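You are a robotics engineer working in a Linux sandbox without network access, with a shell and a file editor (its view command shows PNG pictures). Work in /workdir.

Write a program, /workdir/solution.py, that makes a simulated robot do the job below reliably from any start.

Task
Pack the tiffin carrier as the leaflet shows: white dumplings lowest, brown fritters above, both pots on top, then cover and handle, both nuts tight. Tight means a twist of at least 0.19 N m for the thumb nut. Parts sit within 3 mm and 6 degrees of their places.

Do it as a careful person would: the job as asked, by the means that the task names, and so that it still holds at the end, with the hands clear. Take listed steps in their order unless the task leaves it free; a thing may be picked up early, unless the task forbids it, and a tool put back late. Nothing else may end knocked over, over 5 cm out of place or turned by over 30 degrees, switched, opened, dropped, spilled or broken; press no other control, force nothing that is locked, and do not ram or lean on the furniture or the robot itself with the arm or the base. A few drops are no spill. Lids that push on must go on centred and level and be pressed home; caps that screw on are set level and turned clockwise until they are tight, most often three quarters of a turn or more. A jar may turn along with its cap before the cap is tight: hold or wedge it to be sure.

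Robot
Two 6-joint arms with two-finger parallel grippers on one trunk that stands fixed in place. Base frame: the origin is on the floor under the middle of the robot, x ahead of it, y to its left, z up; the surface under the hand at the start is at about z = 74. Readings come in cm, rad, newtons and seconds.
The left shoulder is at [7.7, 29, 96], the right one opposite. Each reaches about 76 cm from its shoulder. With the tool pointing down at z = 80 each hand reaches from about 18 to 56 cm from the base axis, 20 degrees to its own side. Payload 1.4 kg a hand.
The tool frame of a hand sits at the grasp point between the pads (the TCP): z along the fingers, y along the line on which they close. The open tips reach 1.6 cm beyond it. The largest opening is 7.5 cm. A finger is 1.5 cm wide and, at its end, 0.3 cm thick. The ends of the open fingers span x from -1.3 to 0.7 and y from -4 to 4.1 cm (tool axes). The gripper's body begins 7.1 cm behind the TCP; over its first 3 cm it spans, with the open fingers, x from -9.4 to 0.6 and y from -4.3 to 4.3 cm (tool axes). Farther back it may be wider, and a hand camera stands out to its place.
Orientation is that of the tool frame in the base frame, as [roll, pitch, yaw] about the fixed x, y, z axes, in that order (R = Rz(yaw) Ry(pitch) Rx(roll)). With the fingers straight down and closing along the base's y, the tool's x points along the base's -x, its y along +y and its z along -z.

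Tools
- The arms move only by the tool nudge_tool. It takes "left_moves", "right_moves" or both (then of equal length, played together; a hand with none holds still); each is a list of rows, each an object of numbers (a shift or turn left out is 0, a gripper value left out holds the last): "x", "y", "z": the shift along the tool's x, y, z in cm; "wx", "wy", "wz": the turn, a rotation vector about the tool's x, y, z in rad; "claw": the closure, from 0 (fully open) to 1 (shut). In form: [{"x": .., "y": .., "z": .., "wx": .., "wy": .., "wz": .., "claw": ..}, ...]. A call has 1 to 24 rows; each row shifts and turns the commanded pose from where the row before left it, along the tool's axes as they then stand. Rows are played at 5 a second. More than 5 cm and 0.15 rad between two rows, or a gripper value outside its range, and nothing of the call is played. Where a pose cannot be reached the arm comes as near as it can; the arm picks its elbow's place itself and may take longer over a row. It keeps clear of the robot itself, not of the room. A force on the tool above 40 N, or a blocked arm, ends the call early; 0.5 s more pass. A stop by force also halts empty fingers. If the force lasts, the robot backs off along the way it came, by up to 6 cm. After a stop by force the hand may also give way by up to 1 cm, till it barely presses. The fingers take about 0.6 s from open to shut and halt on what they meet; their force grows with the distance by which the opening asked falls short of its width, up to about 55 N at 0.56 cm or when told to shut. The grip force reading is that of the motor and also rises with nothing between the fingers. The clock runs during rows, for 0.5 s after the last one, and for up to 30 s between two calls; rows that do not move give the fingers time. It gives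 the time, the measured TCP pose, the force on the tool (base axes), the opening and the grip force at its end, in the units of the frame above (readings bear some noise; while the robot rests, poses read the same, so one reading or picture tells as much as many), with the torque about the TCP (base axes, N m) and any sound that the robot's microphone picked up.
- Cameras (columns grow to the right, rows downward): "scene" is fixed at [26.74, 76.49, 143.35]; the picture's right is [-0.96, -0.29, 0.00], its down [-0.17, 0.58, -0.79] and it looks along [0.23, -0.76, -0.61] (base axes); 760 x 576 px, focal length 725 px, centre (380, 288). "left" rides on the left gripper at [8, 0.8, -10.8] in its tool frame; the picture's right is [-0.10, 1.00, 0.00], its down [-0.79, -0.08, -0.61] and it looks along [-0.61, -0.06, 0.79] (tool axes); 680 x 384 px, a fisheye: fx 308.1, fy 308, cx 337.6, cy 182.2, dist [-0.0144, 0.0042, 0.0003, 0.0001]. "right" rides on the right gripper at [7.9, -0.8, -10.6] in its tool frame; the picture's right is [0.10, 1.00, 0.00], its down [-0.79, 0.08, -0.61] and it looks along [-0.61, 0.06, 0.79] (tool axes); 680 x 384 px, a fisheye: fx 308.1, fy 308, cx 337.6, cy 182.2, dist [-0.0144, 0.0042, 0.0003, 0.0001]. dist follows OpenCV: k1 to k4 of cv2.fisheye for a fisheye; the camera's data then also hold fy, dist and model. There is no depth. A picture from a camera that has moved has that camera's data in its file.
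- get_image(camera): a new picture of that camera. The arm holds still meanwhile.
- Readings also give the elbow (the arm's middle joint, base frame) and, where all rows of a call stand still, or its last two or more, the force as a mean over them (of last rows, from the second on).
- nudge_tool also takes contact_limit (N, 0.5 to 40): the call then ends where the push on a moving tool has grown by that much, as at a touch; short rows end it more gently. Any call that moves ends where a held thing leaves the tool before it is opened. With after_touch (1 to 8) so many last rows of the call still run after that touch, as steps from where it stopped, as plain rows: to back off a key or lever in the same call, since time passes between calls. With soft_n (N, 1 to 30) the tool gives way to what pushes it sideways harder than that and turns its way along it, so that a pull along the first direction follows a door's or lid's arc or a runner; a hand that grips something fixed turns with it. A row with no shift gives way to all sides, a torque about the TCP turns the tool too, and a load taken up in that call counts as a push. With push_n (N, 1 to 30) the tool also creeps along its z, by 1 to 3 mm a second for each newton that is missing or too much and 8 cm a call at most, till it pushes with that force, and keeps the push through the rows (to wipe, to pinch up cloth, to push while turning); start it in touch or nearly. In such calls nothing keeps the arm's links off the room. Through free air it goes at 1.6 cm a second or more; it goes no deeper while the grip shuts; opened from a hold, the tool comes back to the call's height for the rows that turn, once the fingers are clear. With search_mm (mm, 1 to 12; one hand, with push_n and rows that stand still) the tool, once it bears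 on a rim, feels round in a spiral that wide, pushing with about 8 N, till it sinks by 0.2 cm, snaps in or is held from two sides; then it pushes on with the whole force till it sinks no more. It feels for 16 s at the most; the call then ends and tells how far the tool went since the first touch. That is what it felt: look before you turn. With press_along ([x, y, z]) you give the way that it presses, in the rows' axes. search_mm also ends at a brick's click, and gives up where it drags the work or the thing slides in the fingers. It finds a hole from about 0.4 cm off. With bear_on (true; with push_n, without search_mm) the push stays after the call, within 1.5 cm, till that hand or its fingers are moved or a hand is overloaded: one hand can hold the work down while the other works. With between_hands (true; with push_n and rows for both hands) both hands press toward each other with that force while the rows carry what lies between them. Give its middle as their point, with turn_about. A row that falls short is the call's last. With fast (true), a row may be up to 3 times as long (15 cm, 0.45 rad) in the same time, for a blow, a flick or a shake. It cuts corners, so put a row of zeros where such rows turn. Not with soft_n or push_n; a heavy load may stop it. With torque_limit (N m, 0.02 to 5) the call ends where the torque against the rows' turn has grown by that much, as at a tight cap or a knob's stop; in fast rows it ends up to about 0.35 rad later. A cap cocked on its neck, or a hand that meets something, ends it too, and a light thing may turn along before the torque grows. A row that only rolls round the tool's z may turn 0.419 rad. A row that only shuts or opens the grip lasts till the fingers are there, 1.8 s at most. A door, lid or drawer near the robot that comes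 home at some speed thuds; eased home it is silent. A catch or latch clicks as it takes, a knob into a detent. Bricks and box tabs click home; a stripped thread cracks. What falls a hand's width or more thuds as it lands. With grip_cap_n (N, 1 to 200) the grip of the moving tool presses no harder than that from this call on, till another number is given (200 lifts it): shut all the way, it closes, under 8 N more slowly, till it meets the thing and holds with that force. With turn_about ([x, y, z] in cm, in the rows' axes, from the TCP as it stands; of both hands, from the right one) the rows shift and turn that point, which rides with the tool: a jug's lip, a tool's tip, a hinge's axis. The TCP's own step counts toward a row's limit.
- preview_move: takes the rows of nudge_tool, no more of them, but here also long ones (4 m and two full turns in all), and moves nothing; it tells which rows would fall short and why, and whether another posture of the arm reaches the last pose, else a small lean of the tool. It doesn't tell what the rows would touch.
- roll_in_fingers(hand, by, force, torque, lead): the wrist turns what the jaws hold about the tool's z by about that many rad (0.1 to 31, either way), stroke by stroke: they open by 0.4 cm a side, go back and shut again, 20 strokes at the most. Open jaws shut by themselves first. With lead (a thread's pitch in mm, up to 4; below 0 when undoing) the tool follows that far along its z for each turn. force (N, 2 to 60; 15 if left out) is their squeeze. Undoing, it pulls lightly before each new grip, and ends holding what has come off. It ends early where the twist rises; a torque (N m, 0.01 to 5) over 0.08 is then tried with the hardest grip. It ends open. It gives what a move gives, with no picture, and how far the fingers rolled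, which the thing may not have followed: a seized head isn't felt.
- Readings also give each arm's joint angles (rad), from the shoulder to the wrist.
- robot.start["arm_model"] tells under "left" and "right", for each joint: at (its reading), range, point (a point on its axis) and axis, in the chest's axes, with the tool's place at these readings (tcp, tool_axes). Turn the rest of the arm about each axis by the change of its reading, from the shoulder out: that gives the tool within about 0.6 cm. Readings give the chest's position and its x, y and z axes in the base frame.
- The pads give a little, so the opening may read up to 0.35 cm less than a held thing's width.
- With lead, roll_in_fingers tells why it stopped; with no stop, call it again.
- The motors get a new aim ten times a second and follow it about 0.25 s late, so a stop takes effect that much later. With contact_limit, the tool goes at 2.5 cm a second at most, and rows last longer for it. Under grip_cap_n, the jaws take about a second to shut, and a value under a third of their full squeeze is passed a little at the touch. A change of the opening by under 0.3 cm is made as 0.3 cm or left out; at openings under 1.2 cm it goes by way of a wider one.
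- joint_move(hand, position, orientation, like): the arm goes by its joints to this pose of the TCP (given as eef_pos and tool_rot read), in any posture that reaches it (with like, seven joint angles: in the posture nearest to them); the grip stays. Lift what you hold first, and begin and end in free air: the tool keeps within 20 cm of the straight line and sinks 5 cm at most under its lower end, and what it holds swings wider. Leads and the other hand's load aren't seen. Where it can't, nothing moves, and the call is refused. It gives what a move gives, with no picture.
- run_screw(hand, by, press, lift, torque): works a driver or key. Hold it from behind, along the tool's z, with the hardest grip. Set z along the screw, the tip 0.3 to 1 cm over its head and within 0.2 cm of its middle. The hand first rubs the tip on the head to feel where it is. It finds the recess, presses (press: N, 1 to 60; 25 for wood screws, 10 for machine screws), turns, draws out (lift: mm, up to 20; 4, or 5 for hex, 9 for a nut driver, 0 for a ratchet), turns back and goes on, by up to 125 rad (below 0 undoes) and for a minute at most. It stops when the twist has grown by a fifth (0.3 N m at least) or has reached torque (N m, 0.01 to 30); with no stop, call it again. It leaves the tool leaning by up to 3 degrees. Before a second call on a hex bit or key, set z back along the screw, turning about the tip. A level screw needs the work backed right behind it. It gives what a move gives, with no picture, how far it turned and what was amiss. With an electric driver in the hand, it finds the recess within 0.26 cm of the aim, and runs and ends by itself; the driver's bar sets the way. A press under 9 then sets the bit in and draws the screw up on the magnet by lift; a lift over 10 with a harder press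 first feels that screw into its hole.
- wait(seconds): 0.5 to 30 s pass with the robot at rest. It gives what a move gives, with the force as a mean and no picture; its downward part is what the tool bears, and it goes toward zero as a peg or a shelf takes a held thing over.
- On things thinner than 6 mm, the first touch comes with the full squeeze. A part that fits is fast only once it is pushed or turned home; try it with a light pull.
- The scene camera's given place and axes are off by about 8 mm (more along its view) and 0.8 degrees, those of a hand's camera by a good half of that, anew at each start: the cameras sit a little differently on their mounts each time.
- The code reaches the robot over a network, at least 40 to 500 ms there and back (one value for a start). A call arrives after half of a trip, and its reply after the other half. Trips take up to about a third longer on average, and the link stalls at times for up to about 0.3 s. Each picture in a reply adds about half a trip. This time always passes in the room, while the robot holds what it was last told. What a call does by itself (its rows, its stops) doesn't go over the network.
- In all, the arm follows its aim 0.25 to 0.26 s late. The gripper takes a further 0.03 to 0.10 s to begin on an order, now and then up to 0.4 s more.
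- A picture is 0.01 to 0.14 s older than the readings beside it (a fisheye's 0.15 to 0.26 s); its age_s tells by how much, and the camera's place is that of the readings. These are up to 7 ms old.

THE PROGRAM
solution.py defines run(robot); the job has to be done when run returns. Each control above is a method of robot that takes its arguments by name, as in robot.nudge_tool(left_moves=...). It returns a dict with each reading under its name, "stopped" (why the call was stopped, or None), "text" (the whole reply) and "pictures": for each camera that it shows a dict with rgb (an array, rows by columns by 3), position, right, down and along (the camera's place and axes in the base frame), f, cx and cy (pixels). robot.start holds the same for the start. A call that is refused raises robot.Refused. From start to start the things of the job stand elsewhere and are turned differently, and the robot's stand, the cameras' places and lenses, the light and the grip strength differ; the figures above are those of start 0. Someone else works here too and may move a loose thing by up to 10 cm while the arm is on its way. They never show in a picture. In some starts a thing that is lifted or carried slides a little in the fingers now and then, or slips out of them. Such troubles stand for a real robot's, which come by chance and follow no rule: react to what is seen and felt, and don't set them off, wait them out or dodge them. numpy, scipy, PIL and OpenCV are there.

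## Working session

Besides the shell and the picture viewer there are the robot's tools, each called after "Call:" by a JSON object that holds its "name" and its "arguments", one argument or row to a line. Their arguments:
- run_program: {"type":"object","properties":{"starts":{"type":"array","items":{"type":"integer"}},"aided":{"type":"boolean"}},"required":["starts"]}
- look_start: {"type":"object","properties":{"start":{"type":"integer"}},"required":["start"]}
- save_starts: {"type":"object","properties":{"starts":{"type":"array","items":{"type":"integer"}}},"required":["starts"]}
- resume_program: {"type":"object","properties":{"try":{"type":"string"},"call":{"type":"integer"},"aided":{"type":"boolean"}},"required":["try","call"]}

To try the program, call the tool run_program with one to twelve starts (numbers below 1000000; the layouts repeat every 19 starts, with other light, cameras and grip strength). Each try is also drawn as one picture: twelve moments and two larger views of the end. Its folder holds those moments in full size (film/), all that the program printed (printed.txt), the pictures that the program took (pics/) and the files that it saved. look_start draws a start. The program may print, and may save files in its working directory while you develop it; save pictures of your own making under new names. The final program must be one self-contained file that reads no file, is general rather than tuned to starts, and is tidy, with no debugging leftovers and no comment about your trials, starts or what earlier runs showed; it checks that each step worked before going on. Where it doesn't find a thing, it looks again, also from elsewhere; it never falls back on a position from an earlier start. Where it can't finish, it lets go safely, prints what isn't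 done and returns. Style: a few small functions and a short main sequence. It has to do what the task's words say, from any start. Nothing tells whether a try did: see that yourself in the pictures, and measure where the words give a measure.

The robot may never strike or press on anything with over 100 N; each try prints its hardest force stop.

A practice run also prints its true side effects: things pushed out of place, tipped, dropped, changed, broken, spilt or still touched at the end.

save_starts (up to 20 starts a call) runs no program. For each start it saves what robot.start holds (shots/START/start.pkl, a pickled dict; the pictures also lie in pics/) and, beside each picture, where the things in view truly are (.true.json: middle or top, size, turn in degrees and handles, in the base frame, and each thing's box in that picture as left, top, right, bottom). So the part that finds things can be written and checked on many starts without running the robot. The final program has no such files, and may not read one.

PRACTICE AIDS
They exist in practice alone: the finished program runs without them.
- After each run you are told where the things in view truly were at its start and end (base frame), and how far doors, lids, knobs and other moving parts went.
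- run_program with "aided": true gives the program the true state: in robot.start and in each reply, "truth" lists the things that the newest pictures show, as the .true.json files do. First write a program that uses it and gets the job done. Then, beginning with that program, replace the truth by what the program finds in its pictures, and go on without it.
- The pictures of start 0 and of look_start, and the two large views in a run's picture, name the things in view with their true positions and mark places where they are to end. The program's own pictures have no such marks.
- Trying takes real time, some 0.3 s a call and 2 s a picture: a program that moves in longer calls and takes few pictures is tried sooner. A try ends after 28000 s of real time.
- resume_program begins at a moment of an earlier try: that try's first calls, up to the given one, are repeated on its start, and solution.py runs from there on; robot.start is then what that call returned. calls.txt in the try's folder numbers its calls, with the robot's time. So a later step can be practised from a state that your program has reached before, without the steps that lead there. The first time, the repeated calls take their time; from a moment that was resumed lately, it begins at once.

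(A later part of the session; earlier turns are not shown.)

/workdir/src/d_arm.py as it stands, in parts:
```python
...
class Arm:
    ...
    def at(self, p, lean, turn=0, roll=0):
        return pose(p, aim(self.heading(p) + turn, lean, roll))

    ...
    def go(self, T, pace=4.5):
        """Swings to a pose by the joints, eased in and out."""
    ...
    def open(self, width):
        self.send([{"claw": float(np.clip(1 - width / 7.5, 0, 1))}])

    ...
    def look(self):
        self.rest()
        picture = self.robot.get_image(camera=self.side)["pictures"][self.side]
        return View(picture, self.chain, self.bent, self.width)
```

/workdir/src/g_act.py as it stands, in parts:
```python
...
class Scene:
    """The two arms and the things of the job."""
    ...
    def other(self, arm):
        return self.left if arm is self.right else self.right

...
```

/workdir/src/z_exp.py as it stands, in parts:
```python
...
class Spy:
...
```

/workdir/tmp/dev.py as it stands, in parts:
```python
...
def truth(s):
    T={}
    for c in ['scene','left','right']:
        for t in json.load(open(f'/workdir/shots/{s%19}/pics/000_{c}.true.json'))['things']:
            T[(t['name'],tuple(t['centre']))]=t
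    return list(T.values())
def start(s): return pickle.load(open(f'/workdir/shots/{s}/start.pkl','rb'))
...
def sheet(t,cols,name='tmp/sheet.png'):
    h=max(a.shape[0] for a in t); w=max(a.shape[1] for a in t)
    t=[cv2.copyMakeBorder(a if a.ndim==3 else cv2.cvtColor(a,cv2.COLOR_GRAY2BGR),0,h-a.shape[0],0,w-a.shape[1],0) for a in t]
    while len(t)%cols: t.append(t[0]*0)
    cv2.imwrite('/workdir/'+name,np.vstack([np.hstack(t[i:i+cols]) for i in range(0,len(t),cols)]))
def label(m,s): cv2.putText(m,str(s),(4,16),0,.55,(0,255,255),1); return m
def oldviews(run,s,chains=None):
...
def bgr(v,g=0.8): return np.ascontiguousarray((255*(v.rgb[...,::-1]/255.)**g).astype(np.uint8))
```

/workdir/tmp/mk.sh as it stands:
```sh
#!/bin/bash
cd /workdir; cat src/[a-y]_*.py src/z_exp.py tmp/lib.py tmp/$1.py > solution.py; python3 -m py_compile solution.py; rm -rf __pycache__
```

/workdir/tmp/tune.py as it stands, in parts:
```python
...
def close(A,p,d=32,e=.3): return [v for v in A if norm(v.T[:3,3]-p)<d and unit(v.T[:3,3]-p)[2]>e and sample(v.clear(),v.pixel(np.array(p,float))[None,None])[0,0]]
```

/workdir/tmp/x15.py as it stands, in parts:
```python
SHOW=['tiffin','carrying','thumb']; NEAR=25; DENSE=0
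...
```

```bash
cd /workdir; cat tmp/tune.py; cat tmp/ba3.py; cat tmp/t20.py; for s in $(seq 0 18); do python3 - <<EOF
exec(open('tmp/dev.py').read())
T=truth($s)
print($s,' '.join(f"{t['name'][:5]}({t['centre'][0]:.0f},{t['centre'][1]:.0f},{t['centre'][2]:.1f}"+(f",t{t['tilt']:.0f}" if t.get('tilt',0)>3 else '')+")" for t in sorted(T,key=lambda t:t['name'])))
EOF
done
```

```text
exec(open('tmp/dev.py').read())
def tune(shape,dims,groups,reaches=(5,3,2,2,1.5),free=None,quiet=False):
    """groups: list of [T,[views]]; dims dict; shape(eye,**dims)."""
    keys=list(free if free is not None else dims); dims=dict(dims)
    for r in reaches:
        obs=[]
        for g,(T,vs) in enumerate(groups):
            for v in vs:
                if not hasattr(v,'mask') or v.mask is None: v.mask=v.clear()
                eye=apply(inv(T),v.T[:3,3]); o=shape(eye,**dims)
                if not len(o): continue
                P=apply(T,o[:,:3]); at,n,off,w=edges(v,P,o[:,3:6]@T[:3,:3].T,o[:,6],r)
                ok=(sample(v.mask,at[None])[0]>0)&(w>1.5)
                if ok.sum()<4: continue
                cols=np.zeros((len(o),len(keys)+6*len(groups)))
                for j,k in enumerate(keys):
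                    o2=shape(eye,**{**dims,k:dims[k]+1e-5})
                    if len(o2)==len(o): cols[:,j]=((v.pixel(apply(T,o2[:,:3]))-at)*n).sum(1)/1e-5
                for j in range(6): cols[:,len(keys)+6*g+j]=((v.pixel(apply(T@step(np.eye(6)[j]*1e-5),o[:,:3]))-at)*n).sum(1)/1e-5
                obs.append((cols[ok],off[ok]))
        J=np.concatenate([o[0] for o in obs]); y=np.concatenate([o[1] for o in obs]); x=np.zeros(J.shape[1])
        for _ in range(10):
            w=1/(1+((y-J@x)/(r/4))**2); A=J.T@(J*w[:,None])+np.eye(len(x))*3; x=np.linalg.solve(A,J.T@(w*y))
        for j,k in enumerate(keys): dims[k]+=x[j]
        for g in range(len(groups)): groups[g][0]=groups[g][0]@step(x[len(keys)+6*g:][:6])
    sd=np.sqrt(np.diag(np.linalg.inv(A)))*.5
    if not quiet: print({k:(round(float(dims[k]),3),round(float(s),3)) for k,s in zip(keys,sd)},'med',np.median(abs(y-J@x)).round(2),len(y))
    return dims
def show(shape,T,v,s=3,pad=15,size=None,**dims):
    o=shape(apply(inv(T),v.T[:3,3]),**dims); px=v.pixel(apply(T,o[:,:3]))
    a=np.clip(px.min(0)-pad,0,None).astype(int); b=np.clip(px.max(0)+pad,0,[680,384]).astype(int)
    if (b-a).min()<4: return np.zeros((10,10,3),np.uint8)
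    if size: s=min(size[0]/(b-a)[0],size[1]/(b-a)[1])
    m=cv2.resize(bgr(v)[a[1]:b[1],a[0]:b[0]],None,fx=s,fy=s,interpolation=cv2.INTER_CUBIC); dots(m,px,s=s,o=a,r=1); return np.ascontiguousarray(m[::-1,::-1])
def old():
    ch,V,W,X,P=pickle.load(open('tmp/cal0.pkl','rb')); return [retone(v) for v in V+W+X]
def close(A,p,d=32,e=.3): return [v for v in A if norm(v.T[:3,3]-p)<d and unit(v.T[:3,3]-p)[2]>e and sample(v.clear(),v.pixel(np.array(p,float))[None,None])[0,0]]
exec(open('tmp/dev.py').read())
for run,s in (('runs/004_start0',0),('runs/004_start3',3)):
  log=pickle.load(open(run+'/log.pkl','rb')); log=[l for l in log if l['cam']!='scene']
  T,A,sd,P=pickle.load(open(run+'/ba.pkl','rb'))
  for side in ('right','left'):
    C=Chain(start(s),side)
    idx=[i for i,l in enumerate(log) if l['side']==side and sd[i,:3].max()<0.45 and (not l['tag'] or l['tag']=='j2+1')]
    T0=[View(log[i]['pic']).T for i in idx]
    Y=[];Fs=[];W=[]
    for i,t0 in zip(idx,T0):
        q=log[i]['q']; Tt,J=C.jacobian(q); Fr=C.frames(q)
        # twist at camera in camera axes
        Jc=np.vstack([t0[:3,:3].T@(J[:3]+np.cross(J[3:].T,t0[:3,3]-Tt[:3,3]).T),t0[:3,:3].T@J[3:]])
        d=inv(t0)@T[i]; Y.append(np.r_[d[:3,3],rotvec(d[:3,:3])])
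        pts=np.array([apply(f,p) for f,p in zip(Fr,C.points)]); ax=J[3:].T
        masses=[(0.5*(pts[1]+pts[2]),1.2,1),(0.5*(pts[2]+pts[3]),1.0,2),(pts[4],0.5,3),(apply(Tt,[-4,0,-12]),0.9,5)]
        tau=np.array([sum(m*np.cross(p-pts[j],[0,0,-9.81])@ax[j]/100 for p,m,l in masses if l>=j) for j in range(6)])
        def tw(o,R):
            return np.block([[t0[:3,:3].T@R,t0[:3,:3].T@np.cross(R.T,t0[:3,3]-o).T],[np.zeros((3,3)),t0[:3,:3].T@R]])
        f=dict(off=Jc,mount=np.eye(6),grav=(Jc*tau)[:,1:],scale=Jc*(q-C.at),sin=np.c_[Jc*np.sin(q),Jc*np.cos(q)],sin2=np.c_[Jc*np.sin(2*q),Jc*np.cos(2*q)],base=tw(C.base,np.eye(3)),
             links=np.hstack([tw(pts[j],Fr[j][:3,:3]) for j in range(5)]))
        Fs.append(f)
        cov=np.linalg.inv(A[i])+np.diag([.05**2]*3+[.001**2]*3); W.append(np.linalg.cholesky(np.linalg.inv(cov)).T)
    print('==',s,side,len(idx))
    for keys in (['mount'],['off','mount'],['off','mount','grav'],['off','mount','base'],['off','mount','grav','base'],['off','mount','scale','base'],['off','mount','grav','scale','base'],['off','mount','grav','sin','base'],['off','mount','grav','sin2','base'],['off','mount','grav','links','base']):
        X=[np.hstack([f[k] for k in keys]) for f in Fs]
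        XX=np.vstack([w@x for w,x in zip(W,X)]); yy=np.concatenate([w@y for w,y in zip(W,Y)])
        b=np.linalg.solve(XX.T@XX+1*np.eye(XX.shape[1]),XX.T@yy)
        r=np.array([y-x@b for x,y in zip(X,Y)])
        print(keys,'chi',np.sqrt(((yy-XX@b)**2).sum()/(len(yy)-len(b))).round(2),'rms',r[:,:3].std(0),np.degrees(r[:,3:].std(0)))
        if keys==['off','mount','grav','base']: print('    off',np.degrees(b[:6]),'mount',b[6:9],np.degrees(b[9:12]),'grav',np.degrees(b[12:17]),'base',b[17:20],np.degrees(b[20:]))
LIB=1; exec(open('tmp/t19.py').read())
def scene(s):
    r=Rb(); r.start=start(s); sc=Scene(r); sc.things=things(s); sc.carrier=[t for t in sc.things if t.kind is CARRIER][0]; return sc
if not globals().get('LIB2'):
 for s in range(19):
  sc=scene(s); L,R=sc.left,sc.right; out=[]
  for part,seat in zip(sorted([t for t in sc.things if t.kind is FOUR],key=lambda t:t.T[0,3]),(.8,5.35)):
    kind=FOUR; top=TIPS-kind.under+1-seat; t0=time.time()
    put=thread_costs(sc,part,seat)
    d=(put+grip_costs(R,kind,part.T,sc.obstacles(part),gape(kind))).min(); get=grip_costs(L,kind,part.T,sc.obstacles(part),gape(kind))
    m=meeting(sc,kind,get,put)
    out.append(f"{part.T[:2,3]} put {put.min():.1f}/{np.isfinite(put).sum()} direct {d:.1f} get {get.min():.1f}/{np.isfinite(get).sum()} meet {m[0] if m else np.inf:.1f} {time.time()-t0:.1f}s")
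    if seat<1: part.put(sc.carrier.T@pose(seat*UP))
  print(s,sc.carrier.T[:2,3],' | '.join(out))
0 carri(43,-45,76.4) carry(60,-30,78.0) chutn(69,9,77.0) chutn(58,5,76.5,t24) four-(70,28,77.4,t10) four-(46,24,77.5) rice (51,2,76.4) rice (49,-6,76.4) rice (52,-13,76.4) rice (49,-19,76.4) tiffi(65,-10,82.5) two-w(67,-50,77.5) unniy(40,2,76.4) unniy(42,-6,76.4) unniy(42,-13,76.4) unniy(40,-18,76.4)
1 carri(42,-59,76.4) carry(52,-35,78.0) chutn(71,13,77.0) chutn(63,10,77.0) four-(66,29,77.5) four-(44,30,77.5) rice (49,-4,76.4) rice (49,-11,76.4) rice (48,-17,76.4) rice (47,-25,76.4) tiffi(64,-18,82.5) two-w(67,-52,77.5) unniy(40,-5,76.4) unniy(42,-11,76.4) unniy(42,-17,76.4) unniy(42,-23,76.4)
2 carri(32,-41,76.4) carry(47,-18,78.0) chutn(56,25,77.0) chutn(45,20,77.0) four-(56,38,77.5) four-(36,36,77.5) rice (38,11,76.4) rice (39,5,76.4) rice (36,-1,76.4) rice (37,-8,76.4) tiffi(52,4,82.5) two-w(60,-42,77.5) unniy(29,7,76.4) unniy(31,2,76.4) unniy(29,-4,76.4) unniy(31,-11,76.4)
3 carri(31,-51,76.4) carry(45,-36,78.0) chutn(35,12,77.0) chutn(39,4,77.0) four-(53,23,77.5) four-(28,28,77.5) rice (32,1,75.7,t101) rice (32,-11,76.4) rice (34,-18,76.4) rice (32,-26,76.4) tiffi(51,-14,82.5) two-w(47,-52,77.5) unniy(26,-3,76.4) unniy(24,-11,76.4) unniy(25,-20,76.4) unniy(25,-30,75.6,t86)
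4 carri(35,-54,76.4) carry(49,-39,78.0) chutn(56,0,77.0) chutn(46,1,77.0) four-(55,20,77.5) four-(32,25,77.5) rice (39,-10,76.4) rice (39,-16,76.4) rice (39,-23,76.4) rice (39,-29,76.4) tiffi(52,-15,82.5) two-w(56,-62,77.5) unniy(32,-10,76.4) unniy(30,-20,76.4) unniy(31,-27,76.4) unniy(30,-34,76.1,t23)
5 carri(38,-45,76.4) carry(56,-27,78.0) chutn(66,10,76.7,t33) chutn(46,14,77.0) four-(64,34,77.5) four-(36,32,77.5) rice (45,2,76.4) rice (44,-8,76.4) rice (43,-12,76.4) rice (43,-19,76.4) tiffi(57,-11,82.5) two-w(61,-43,77.5) unniy(36,1,76.4) unniy(36,-6,76.4) unniy(36,-13,76.4) unniy(36,-19,76.4)
6 carri(44,-52,76.4) carry(56,-31,78.0) chutn(71,15,77.0) chutn(60,12,77.0) four-(69,31,77.5) four-(42,33,77.5) rice (52,4,76.4) rice (52,-2,76.4) rice (50,-11,76.4) rice (50,-18,76.4) tiffi(65,-7,82.5) two-w(66,-51,77.5) unniy(46,2,76.4) unniy(45,-5,76.4) unniy(45,-11,76.4) unniy(44,-18,76.4)
7 carri(34,-44,76.4) carry(49,-32,78.0) chutn(59,15,77.0) chutn(51,18,77.0) four-(56,34,77.5) four-(37,25,77.5) rice (38,0,76.4) rice (39,-5,76.4) rice (39,-11,76.4) rice (39,-18,76.4) tiffi(52,-13,82.5) two-w(59,-49,77.5) unniy(32,2,76.4) unniy(32,-5,76.4) unniy(32,-11,76.4) unniy(30,-18,76.4)
8 carri(50,-52,76.4) carry(51,-38,78.0) chutn(72,8,77.0) chutn(52,14,77.0) four-(74,24,77.4,t9) four-(46,30,77.5) rice (52,-2,76.4) rice (53,-12,76.4) rice (53,-18,76.4) rice (54,-25,76.4) tiffi(67,-11,82.5) two-w(71,-55,77.5) unniy(46,-6,76.4) unniy(47,-12,76.4) unniy(44,-20,76.4) unniy(46,-28,76.4)
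9 carri(37,-52,76.4) carry(56,-29,78.0) chutn(65,13,77.0) chutn(53,14,77.0) four-(64,33,77.5) four-(41,27,77.5) rice (44,7,75.7,t177) rice (44,-6,76.4) rice (42,-13,76.4) rice (45,-21,76.4) tiffi(58,-14,82.5) two-w(60,-46,77.5) unniy(36,-0,76.4) unniy(35,-6,76.4) unniy(36,-15,76.4) unniy(37,-22,76.4)
10 carri(42,-53,76.4) carry(59,-32,78.0) chutn(67,10,77.0) chutn(58,10,77.0) four-(69,33,77.5) four-(48,32,77.5) rice (48,1,76.4) rice (49,-7,76.4) rice (49,-13,76.4) rice (49,-20,76.4) tiffi(62,-9,82.5) two-w(71,-48,77.4,t9) unniy(42,-0,76.4) unniy(40,-7,76.4) unniy(42,-13,76.4) unniy(42,-20,76.4)
11 carri(44,-58,76.4) carry(58,-35,78.0) chutn(63,12,77.0) chutn(52,6,77.0) four-(69,30,77.5) four-(46,29,77.5) rice (48,-4,76.4) rice (52,-10,76.4) rice (50,-17,76.4) rice (51,-23,76.4) tiffi(65,-15,82.5) two-w(71,-49,77.4,t10) unniy(42,-5,76.4) unniy(43,-12,76.4) unniy(44,-17,76.4) unniy(44,-26,76.4)
12 carri(44,-54,76.4) carry(55,-35,78.0) chutn(64,7,77.0) chutn(56,9,77.0) four-(70,25,77.5) four-(43,27,77.5) rice (49,-6,76.4) rice (50,-13,76.4) rice (50,-19,76.4) rice (51,-25,76.4) tiffi(65,-13,82.5) two-w(71,-52,77.5) unniy(40,3,75.6,t180) unniy(43,-13,76.4) unniy(44,-20,76.4) unniy(37,-28,75.7,t125)
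13 carri(34,-38,76.4) carry(50,-24,78.0) chutn(61,10,76.5,t24) chutn(33,18,77.0) four-(58,31,77.5) four-(38,31,77.5) rice (39,7,76.4) rice (40,2,76.4) rice (38,-9,76.4) rice (39,-14,76.4) tiffi(54,-8,82.5) two-w(54,-43,77.5) unniy(31,5,76.4) unniy(32,-1,76.4) unniy(29,-8,76.4) unniy(31,-14,76.4)
14 carri(32,-52,76.4) carry(50,-32,78.0) chutn(55,9,77.0) chutn(44,7,76.6,t25) four-(52,31,77.5) four-(36,27,77.5) rice (38,6,75.6,t180) rice (40,-9,76.4) rice (38,-16,76.4) rice (40,-23,76.4) tiffi(53,-12,82.5) two-w(61,-52,77.3,t9) unniy(32,-2,76.4) unniy(32,-10,76.4) unniy(31,-16,76.4) unniy(31,-23,76.4)
15 carri(37,-44,76.4) carry(50,-28,78.0) chutn(56,7,77.0) chutn(45,10,77.0) four-(59,32,77.5) four-(34,31,77.5) rice (39,0,76.4) rice (39,-6,76.4) rice (38,-16,76.4) rice (36,-24,76.3) tiffi(53,-11,82.5) two-w(55,-52,77.5) unniy(32,0,76.4) unniy(32,-6,76.4) unniy(32,-14,76.4) unniy(30,-24,76.1,t27)
16 carri(42,-47,76.4) carry(54,-31,78.0) chutn(61,8,77.0) chutn(43,9,77.0) four-(63,23,77.5) four-(44,26,77.5) rice (42,1,76.4) rice (43,-5,76.4) rice (43,-10,76.4) rice (53,-20,75.7,t125) tiffi(57,-8,82.5) two-w(62,-51,77.5) unniy(37,1,76.4) unniy(36,-8,76.4) unniy(35,-14,76.4) unniy(34,-20,76.4)
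17 carri(39,-40,76.4) carry(53,-26,78.0) chutn(62,14,77.0) chutn(53,17,77.0) four-(63,31,77.5) four-(39,40,77.5) rice (45,12,75.6,t180) rice (43,-3,76.4) rice (42,-10,76.4) rice (40,-16,76.4) tiffi(58,-2,82.5) two-w(60,-42,77.5) unniy(37,4,76.4) unniy(36,-2,76.4) unniy(34,-8,76.4) unniy(35,-15,76.4)
18 carri(32,-52,76.4) carry(43,-36,78.0) chutn(38,9,77.0) chutn(44,10,77.0) four-(56,34,77.5) four-(35,28,77.5) rice (40,-3,76.4) rice (38,-8,76.4) rice (41,-14,76.4) rice (40,-23,76.4) tiffi(54,-8,82.5) two-w(60,-50,77.5) unniy(29,0,76.4) unniy(32,-9,76.4) unniy(33,-16,76.4) unniy(31,-22,76.4)
```

```bash
cd /workdir; cat > tmp/t36.py <<'EOF'
exec(open('tmp/dev.py').read())
ch,V=oldviews('runs/005_start1',1)
sheet([label(cv2.resize(bgr(v)[::-1,::-1],(408,230)),i) for i,v in enumerate(V[:26])],4)
EOF
python3 tmp/t36.py
```

```text
(no output)
```

View /workdir/tmp/sheet.png

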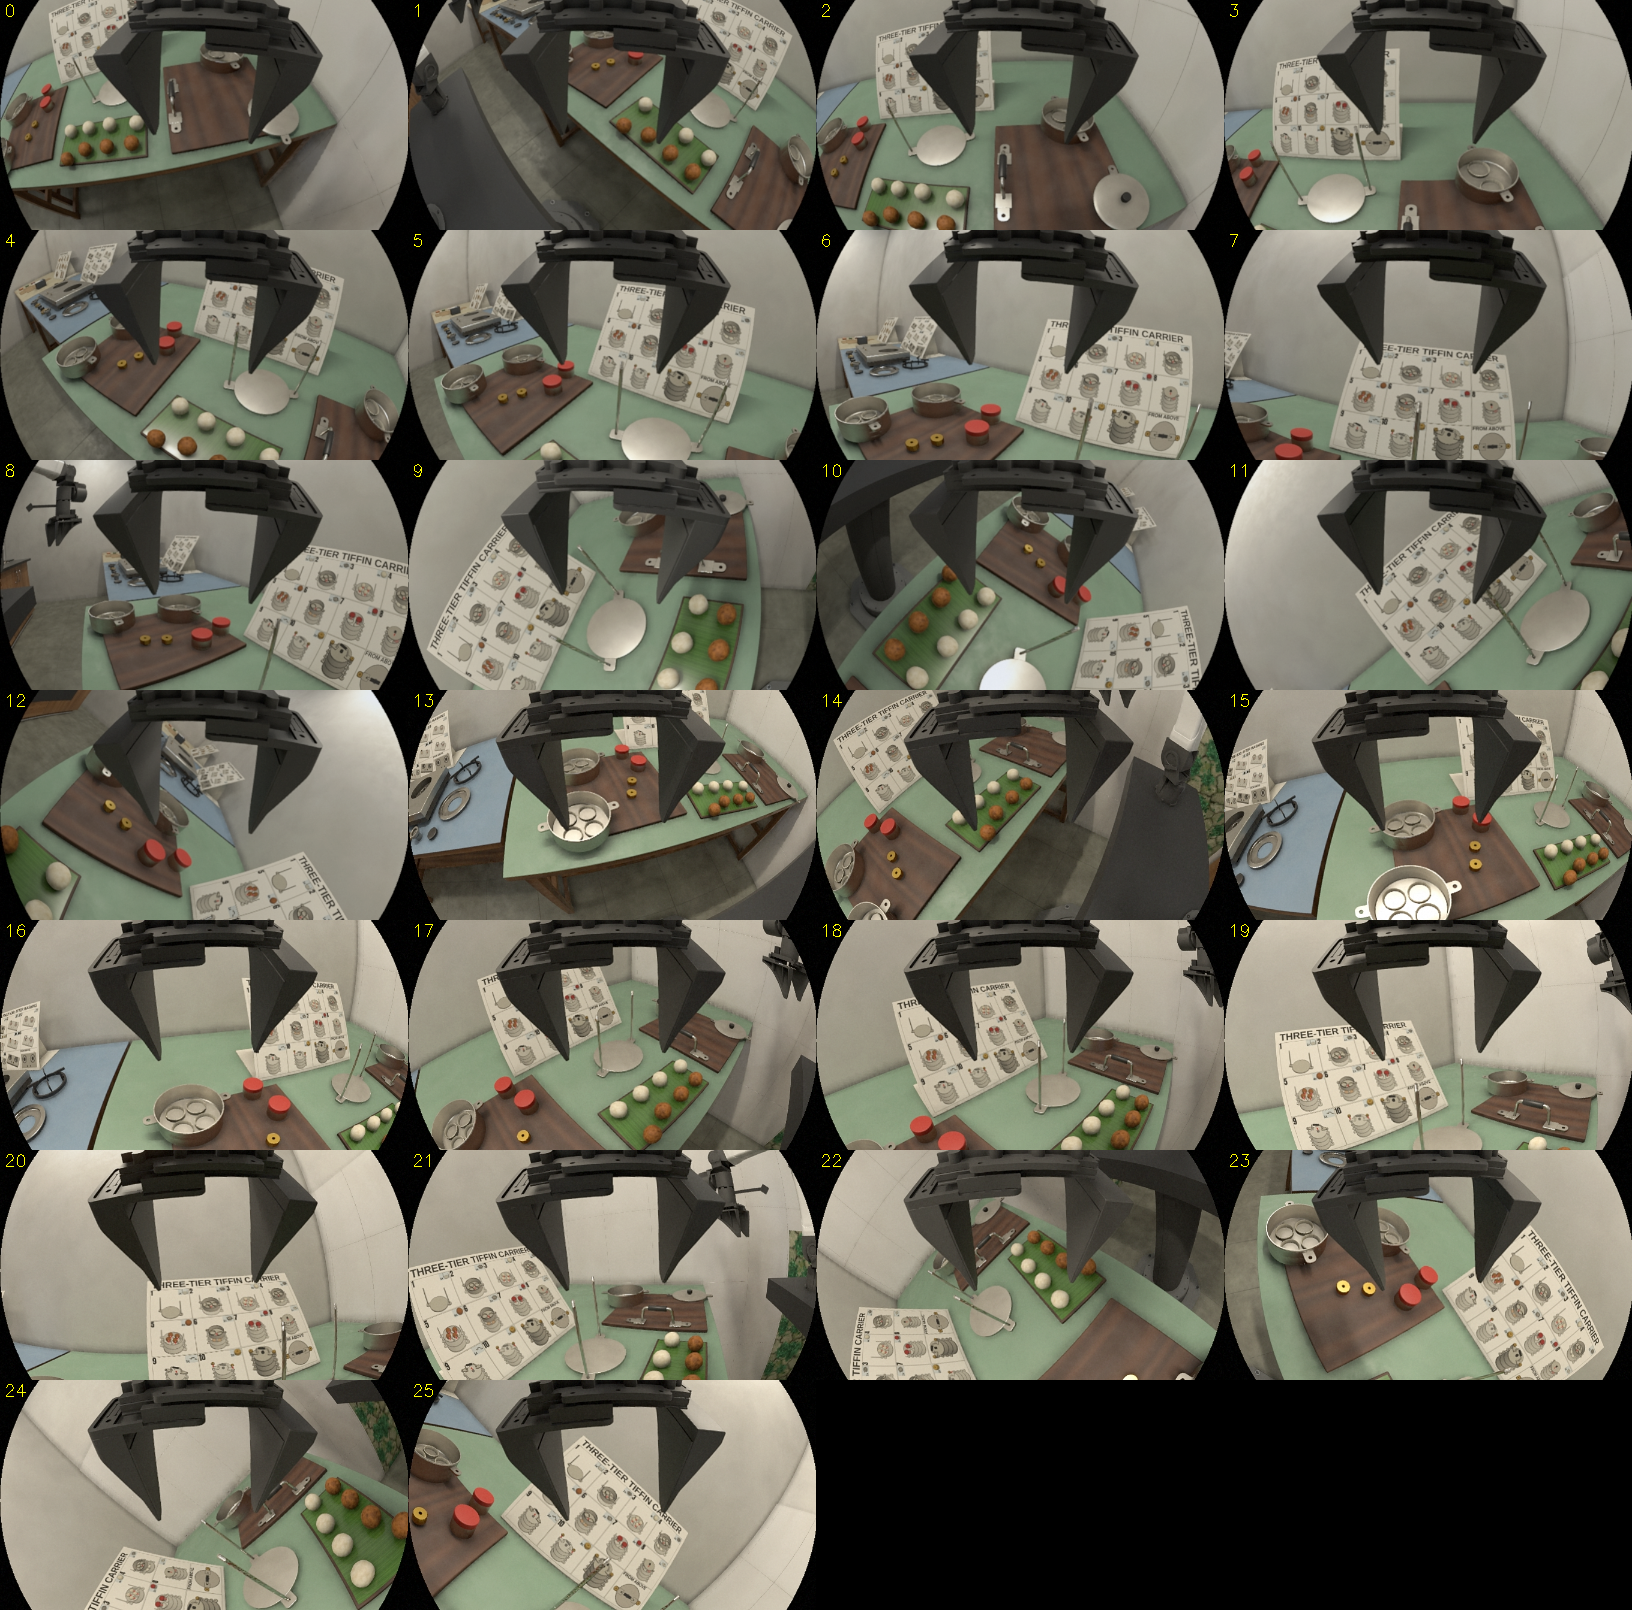

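```bash
cd /workdir; cat > tmp/x17.py <<'EOF'
STATIONS = [(27, 32, 100, 0, 0, 0), (27, 8, 100, 0, 0, 0), (42, 32, 100, 12, 0, 0), (52, 32, 100, 25, 0, 0), (42, 8, 100, 15, 0, 0),
            (50, 10, 98, 30, -10, 0), (52, 0, 98, 45, 0, 0), (55, 5, 98, 60, 25, 0), (50, 5, 98, 40, -30, 0),
            (50, 10, 99, 30, 0, 90), (55, 0, 99, 55, 0, 60), (55, 0, 99, 55, 0, -60), (50, 10, 99, 30, 0, -90)]
def run(robot):
    so=sys.stdout; sys.stdout=open('out.txt','w')
    spy=Spy(robot); sc=Scene(spy); raw=[]
    SHOW[:]=['thumb']
    for arm,sg in ((sc.right,-1),(sc.left,1)):
        o=sc.other(arm); o.go(o.at([24, 1.45 * o.chain.base[1], 100], 15))
        for x,y,z,lean,turn,roll in STATIONS:
            try: arm.go(arm.at([x,sg*y-5,z],lean,sg*turn,roll))
            except Trouble as e: print('TROUBLE',e)
            v=arm.look(); raw.append(dict(side=arm.side,bent=v.bent,opening=v.opening,truth=v.truth,pic=dict(rgb=v.rgb,f=v.f,cx=v.centre[0],cy=v.centre[1],dist=v.k)))
    st={k:v for k,v in robot.start.items()}
    pickle.dump((st,raw),open('survey.pkl','wb')); print('t',arm.reply['t'],spy.n)
    sys.stdout.close(); sys.stdout=so
EOF
tmp/mk.sh x17
```

```text
(no output)
```

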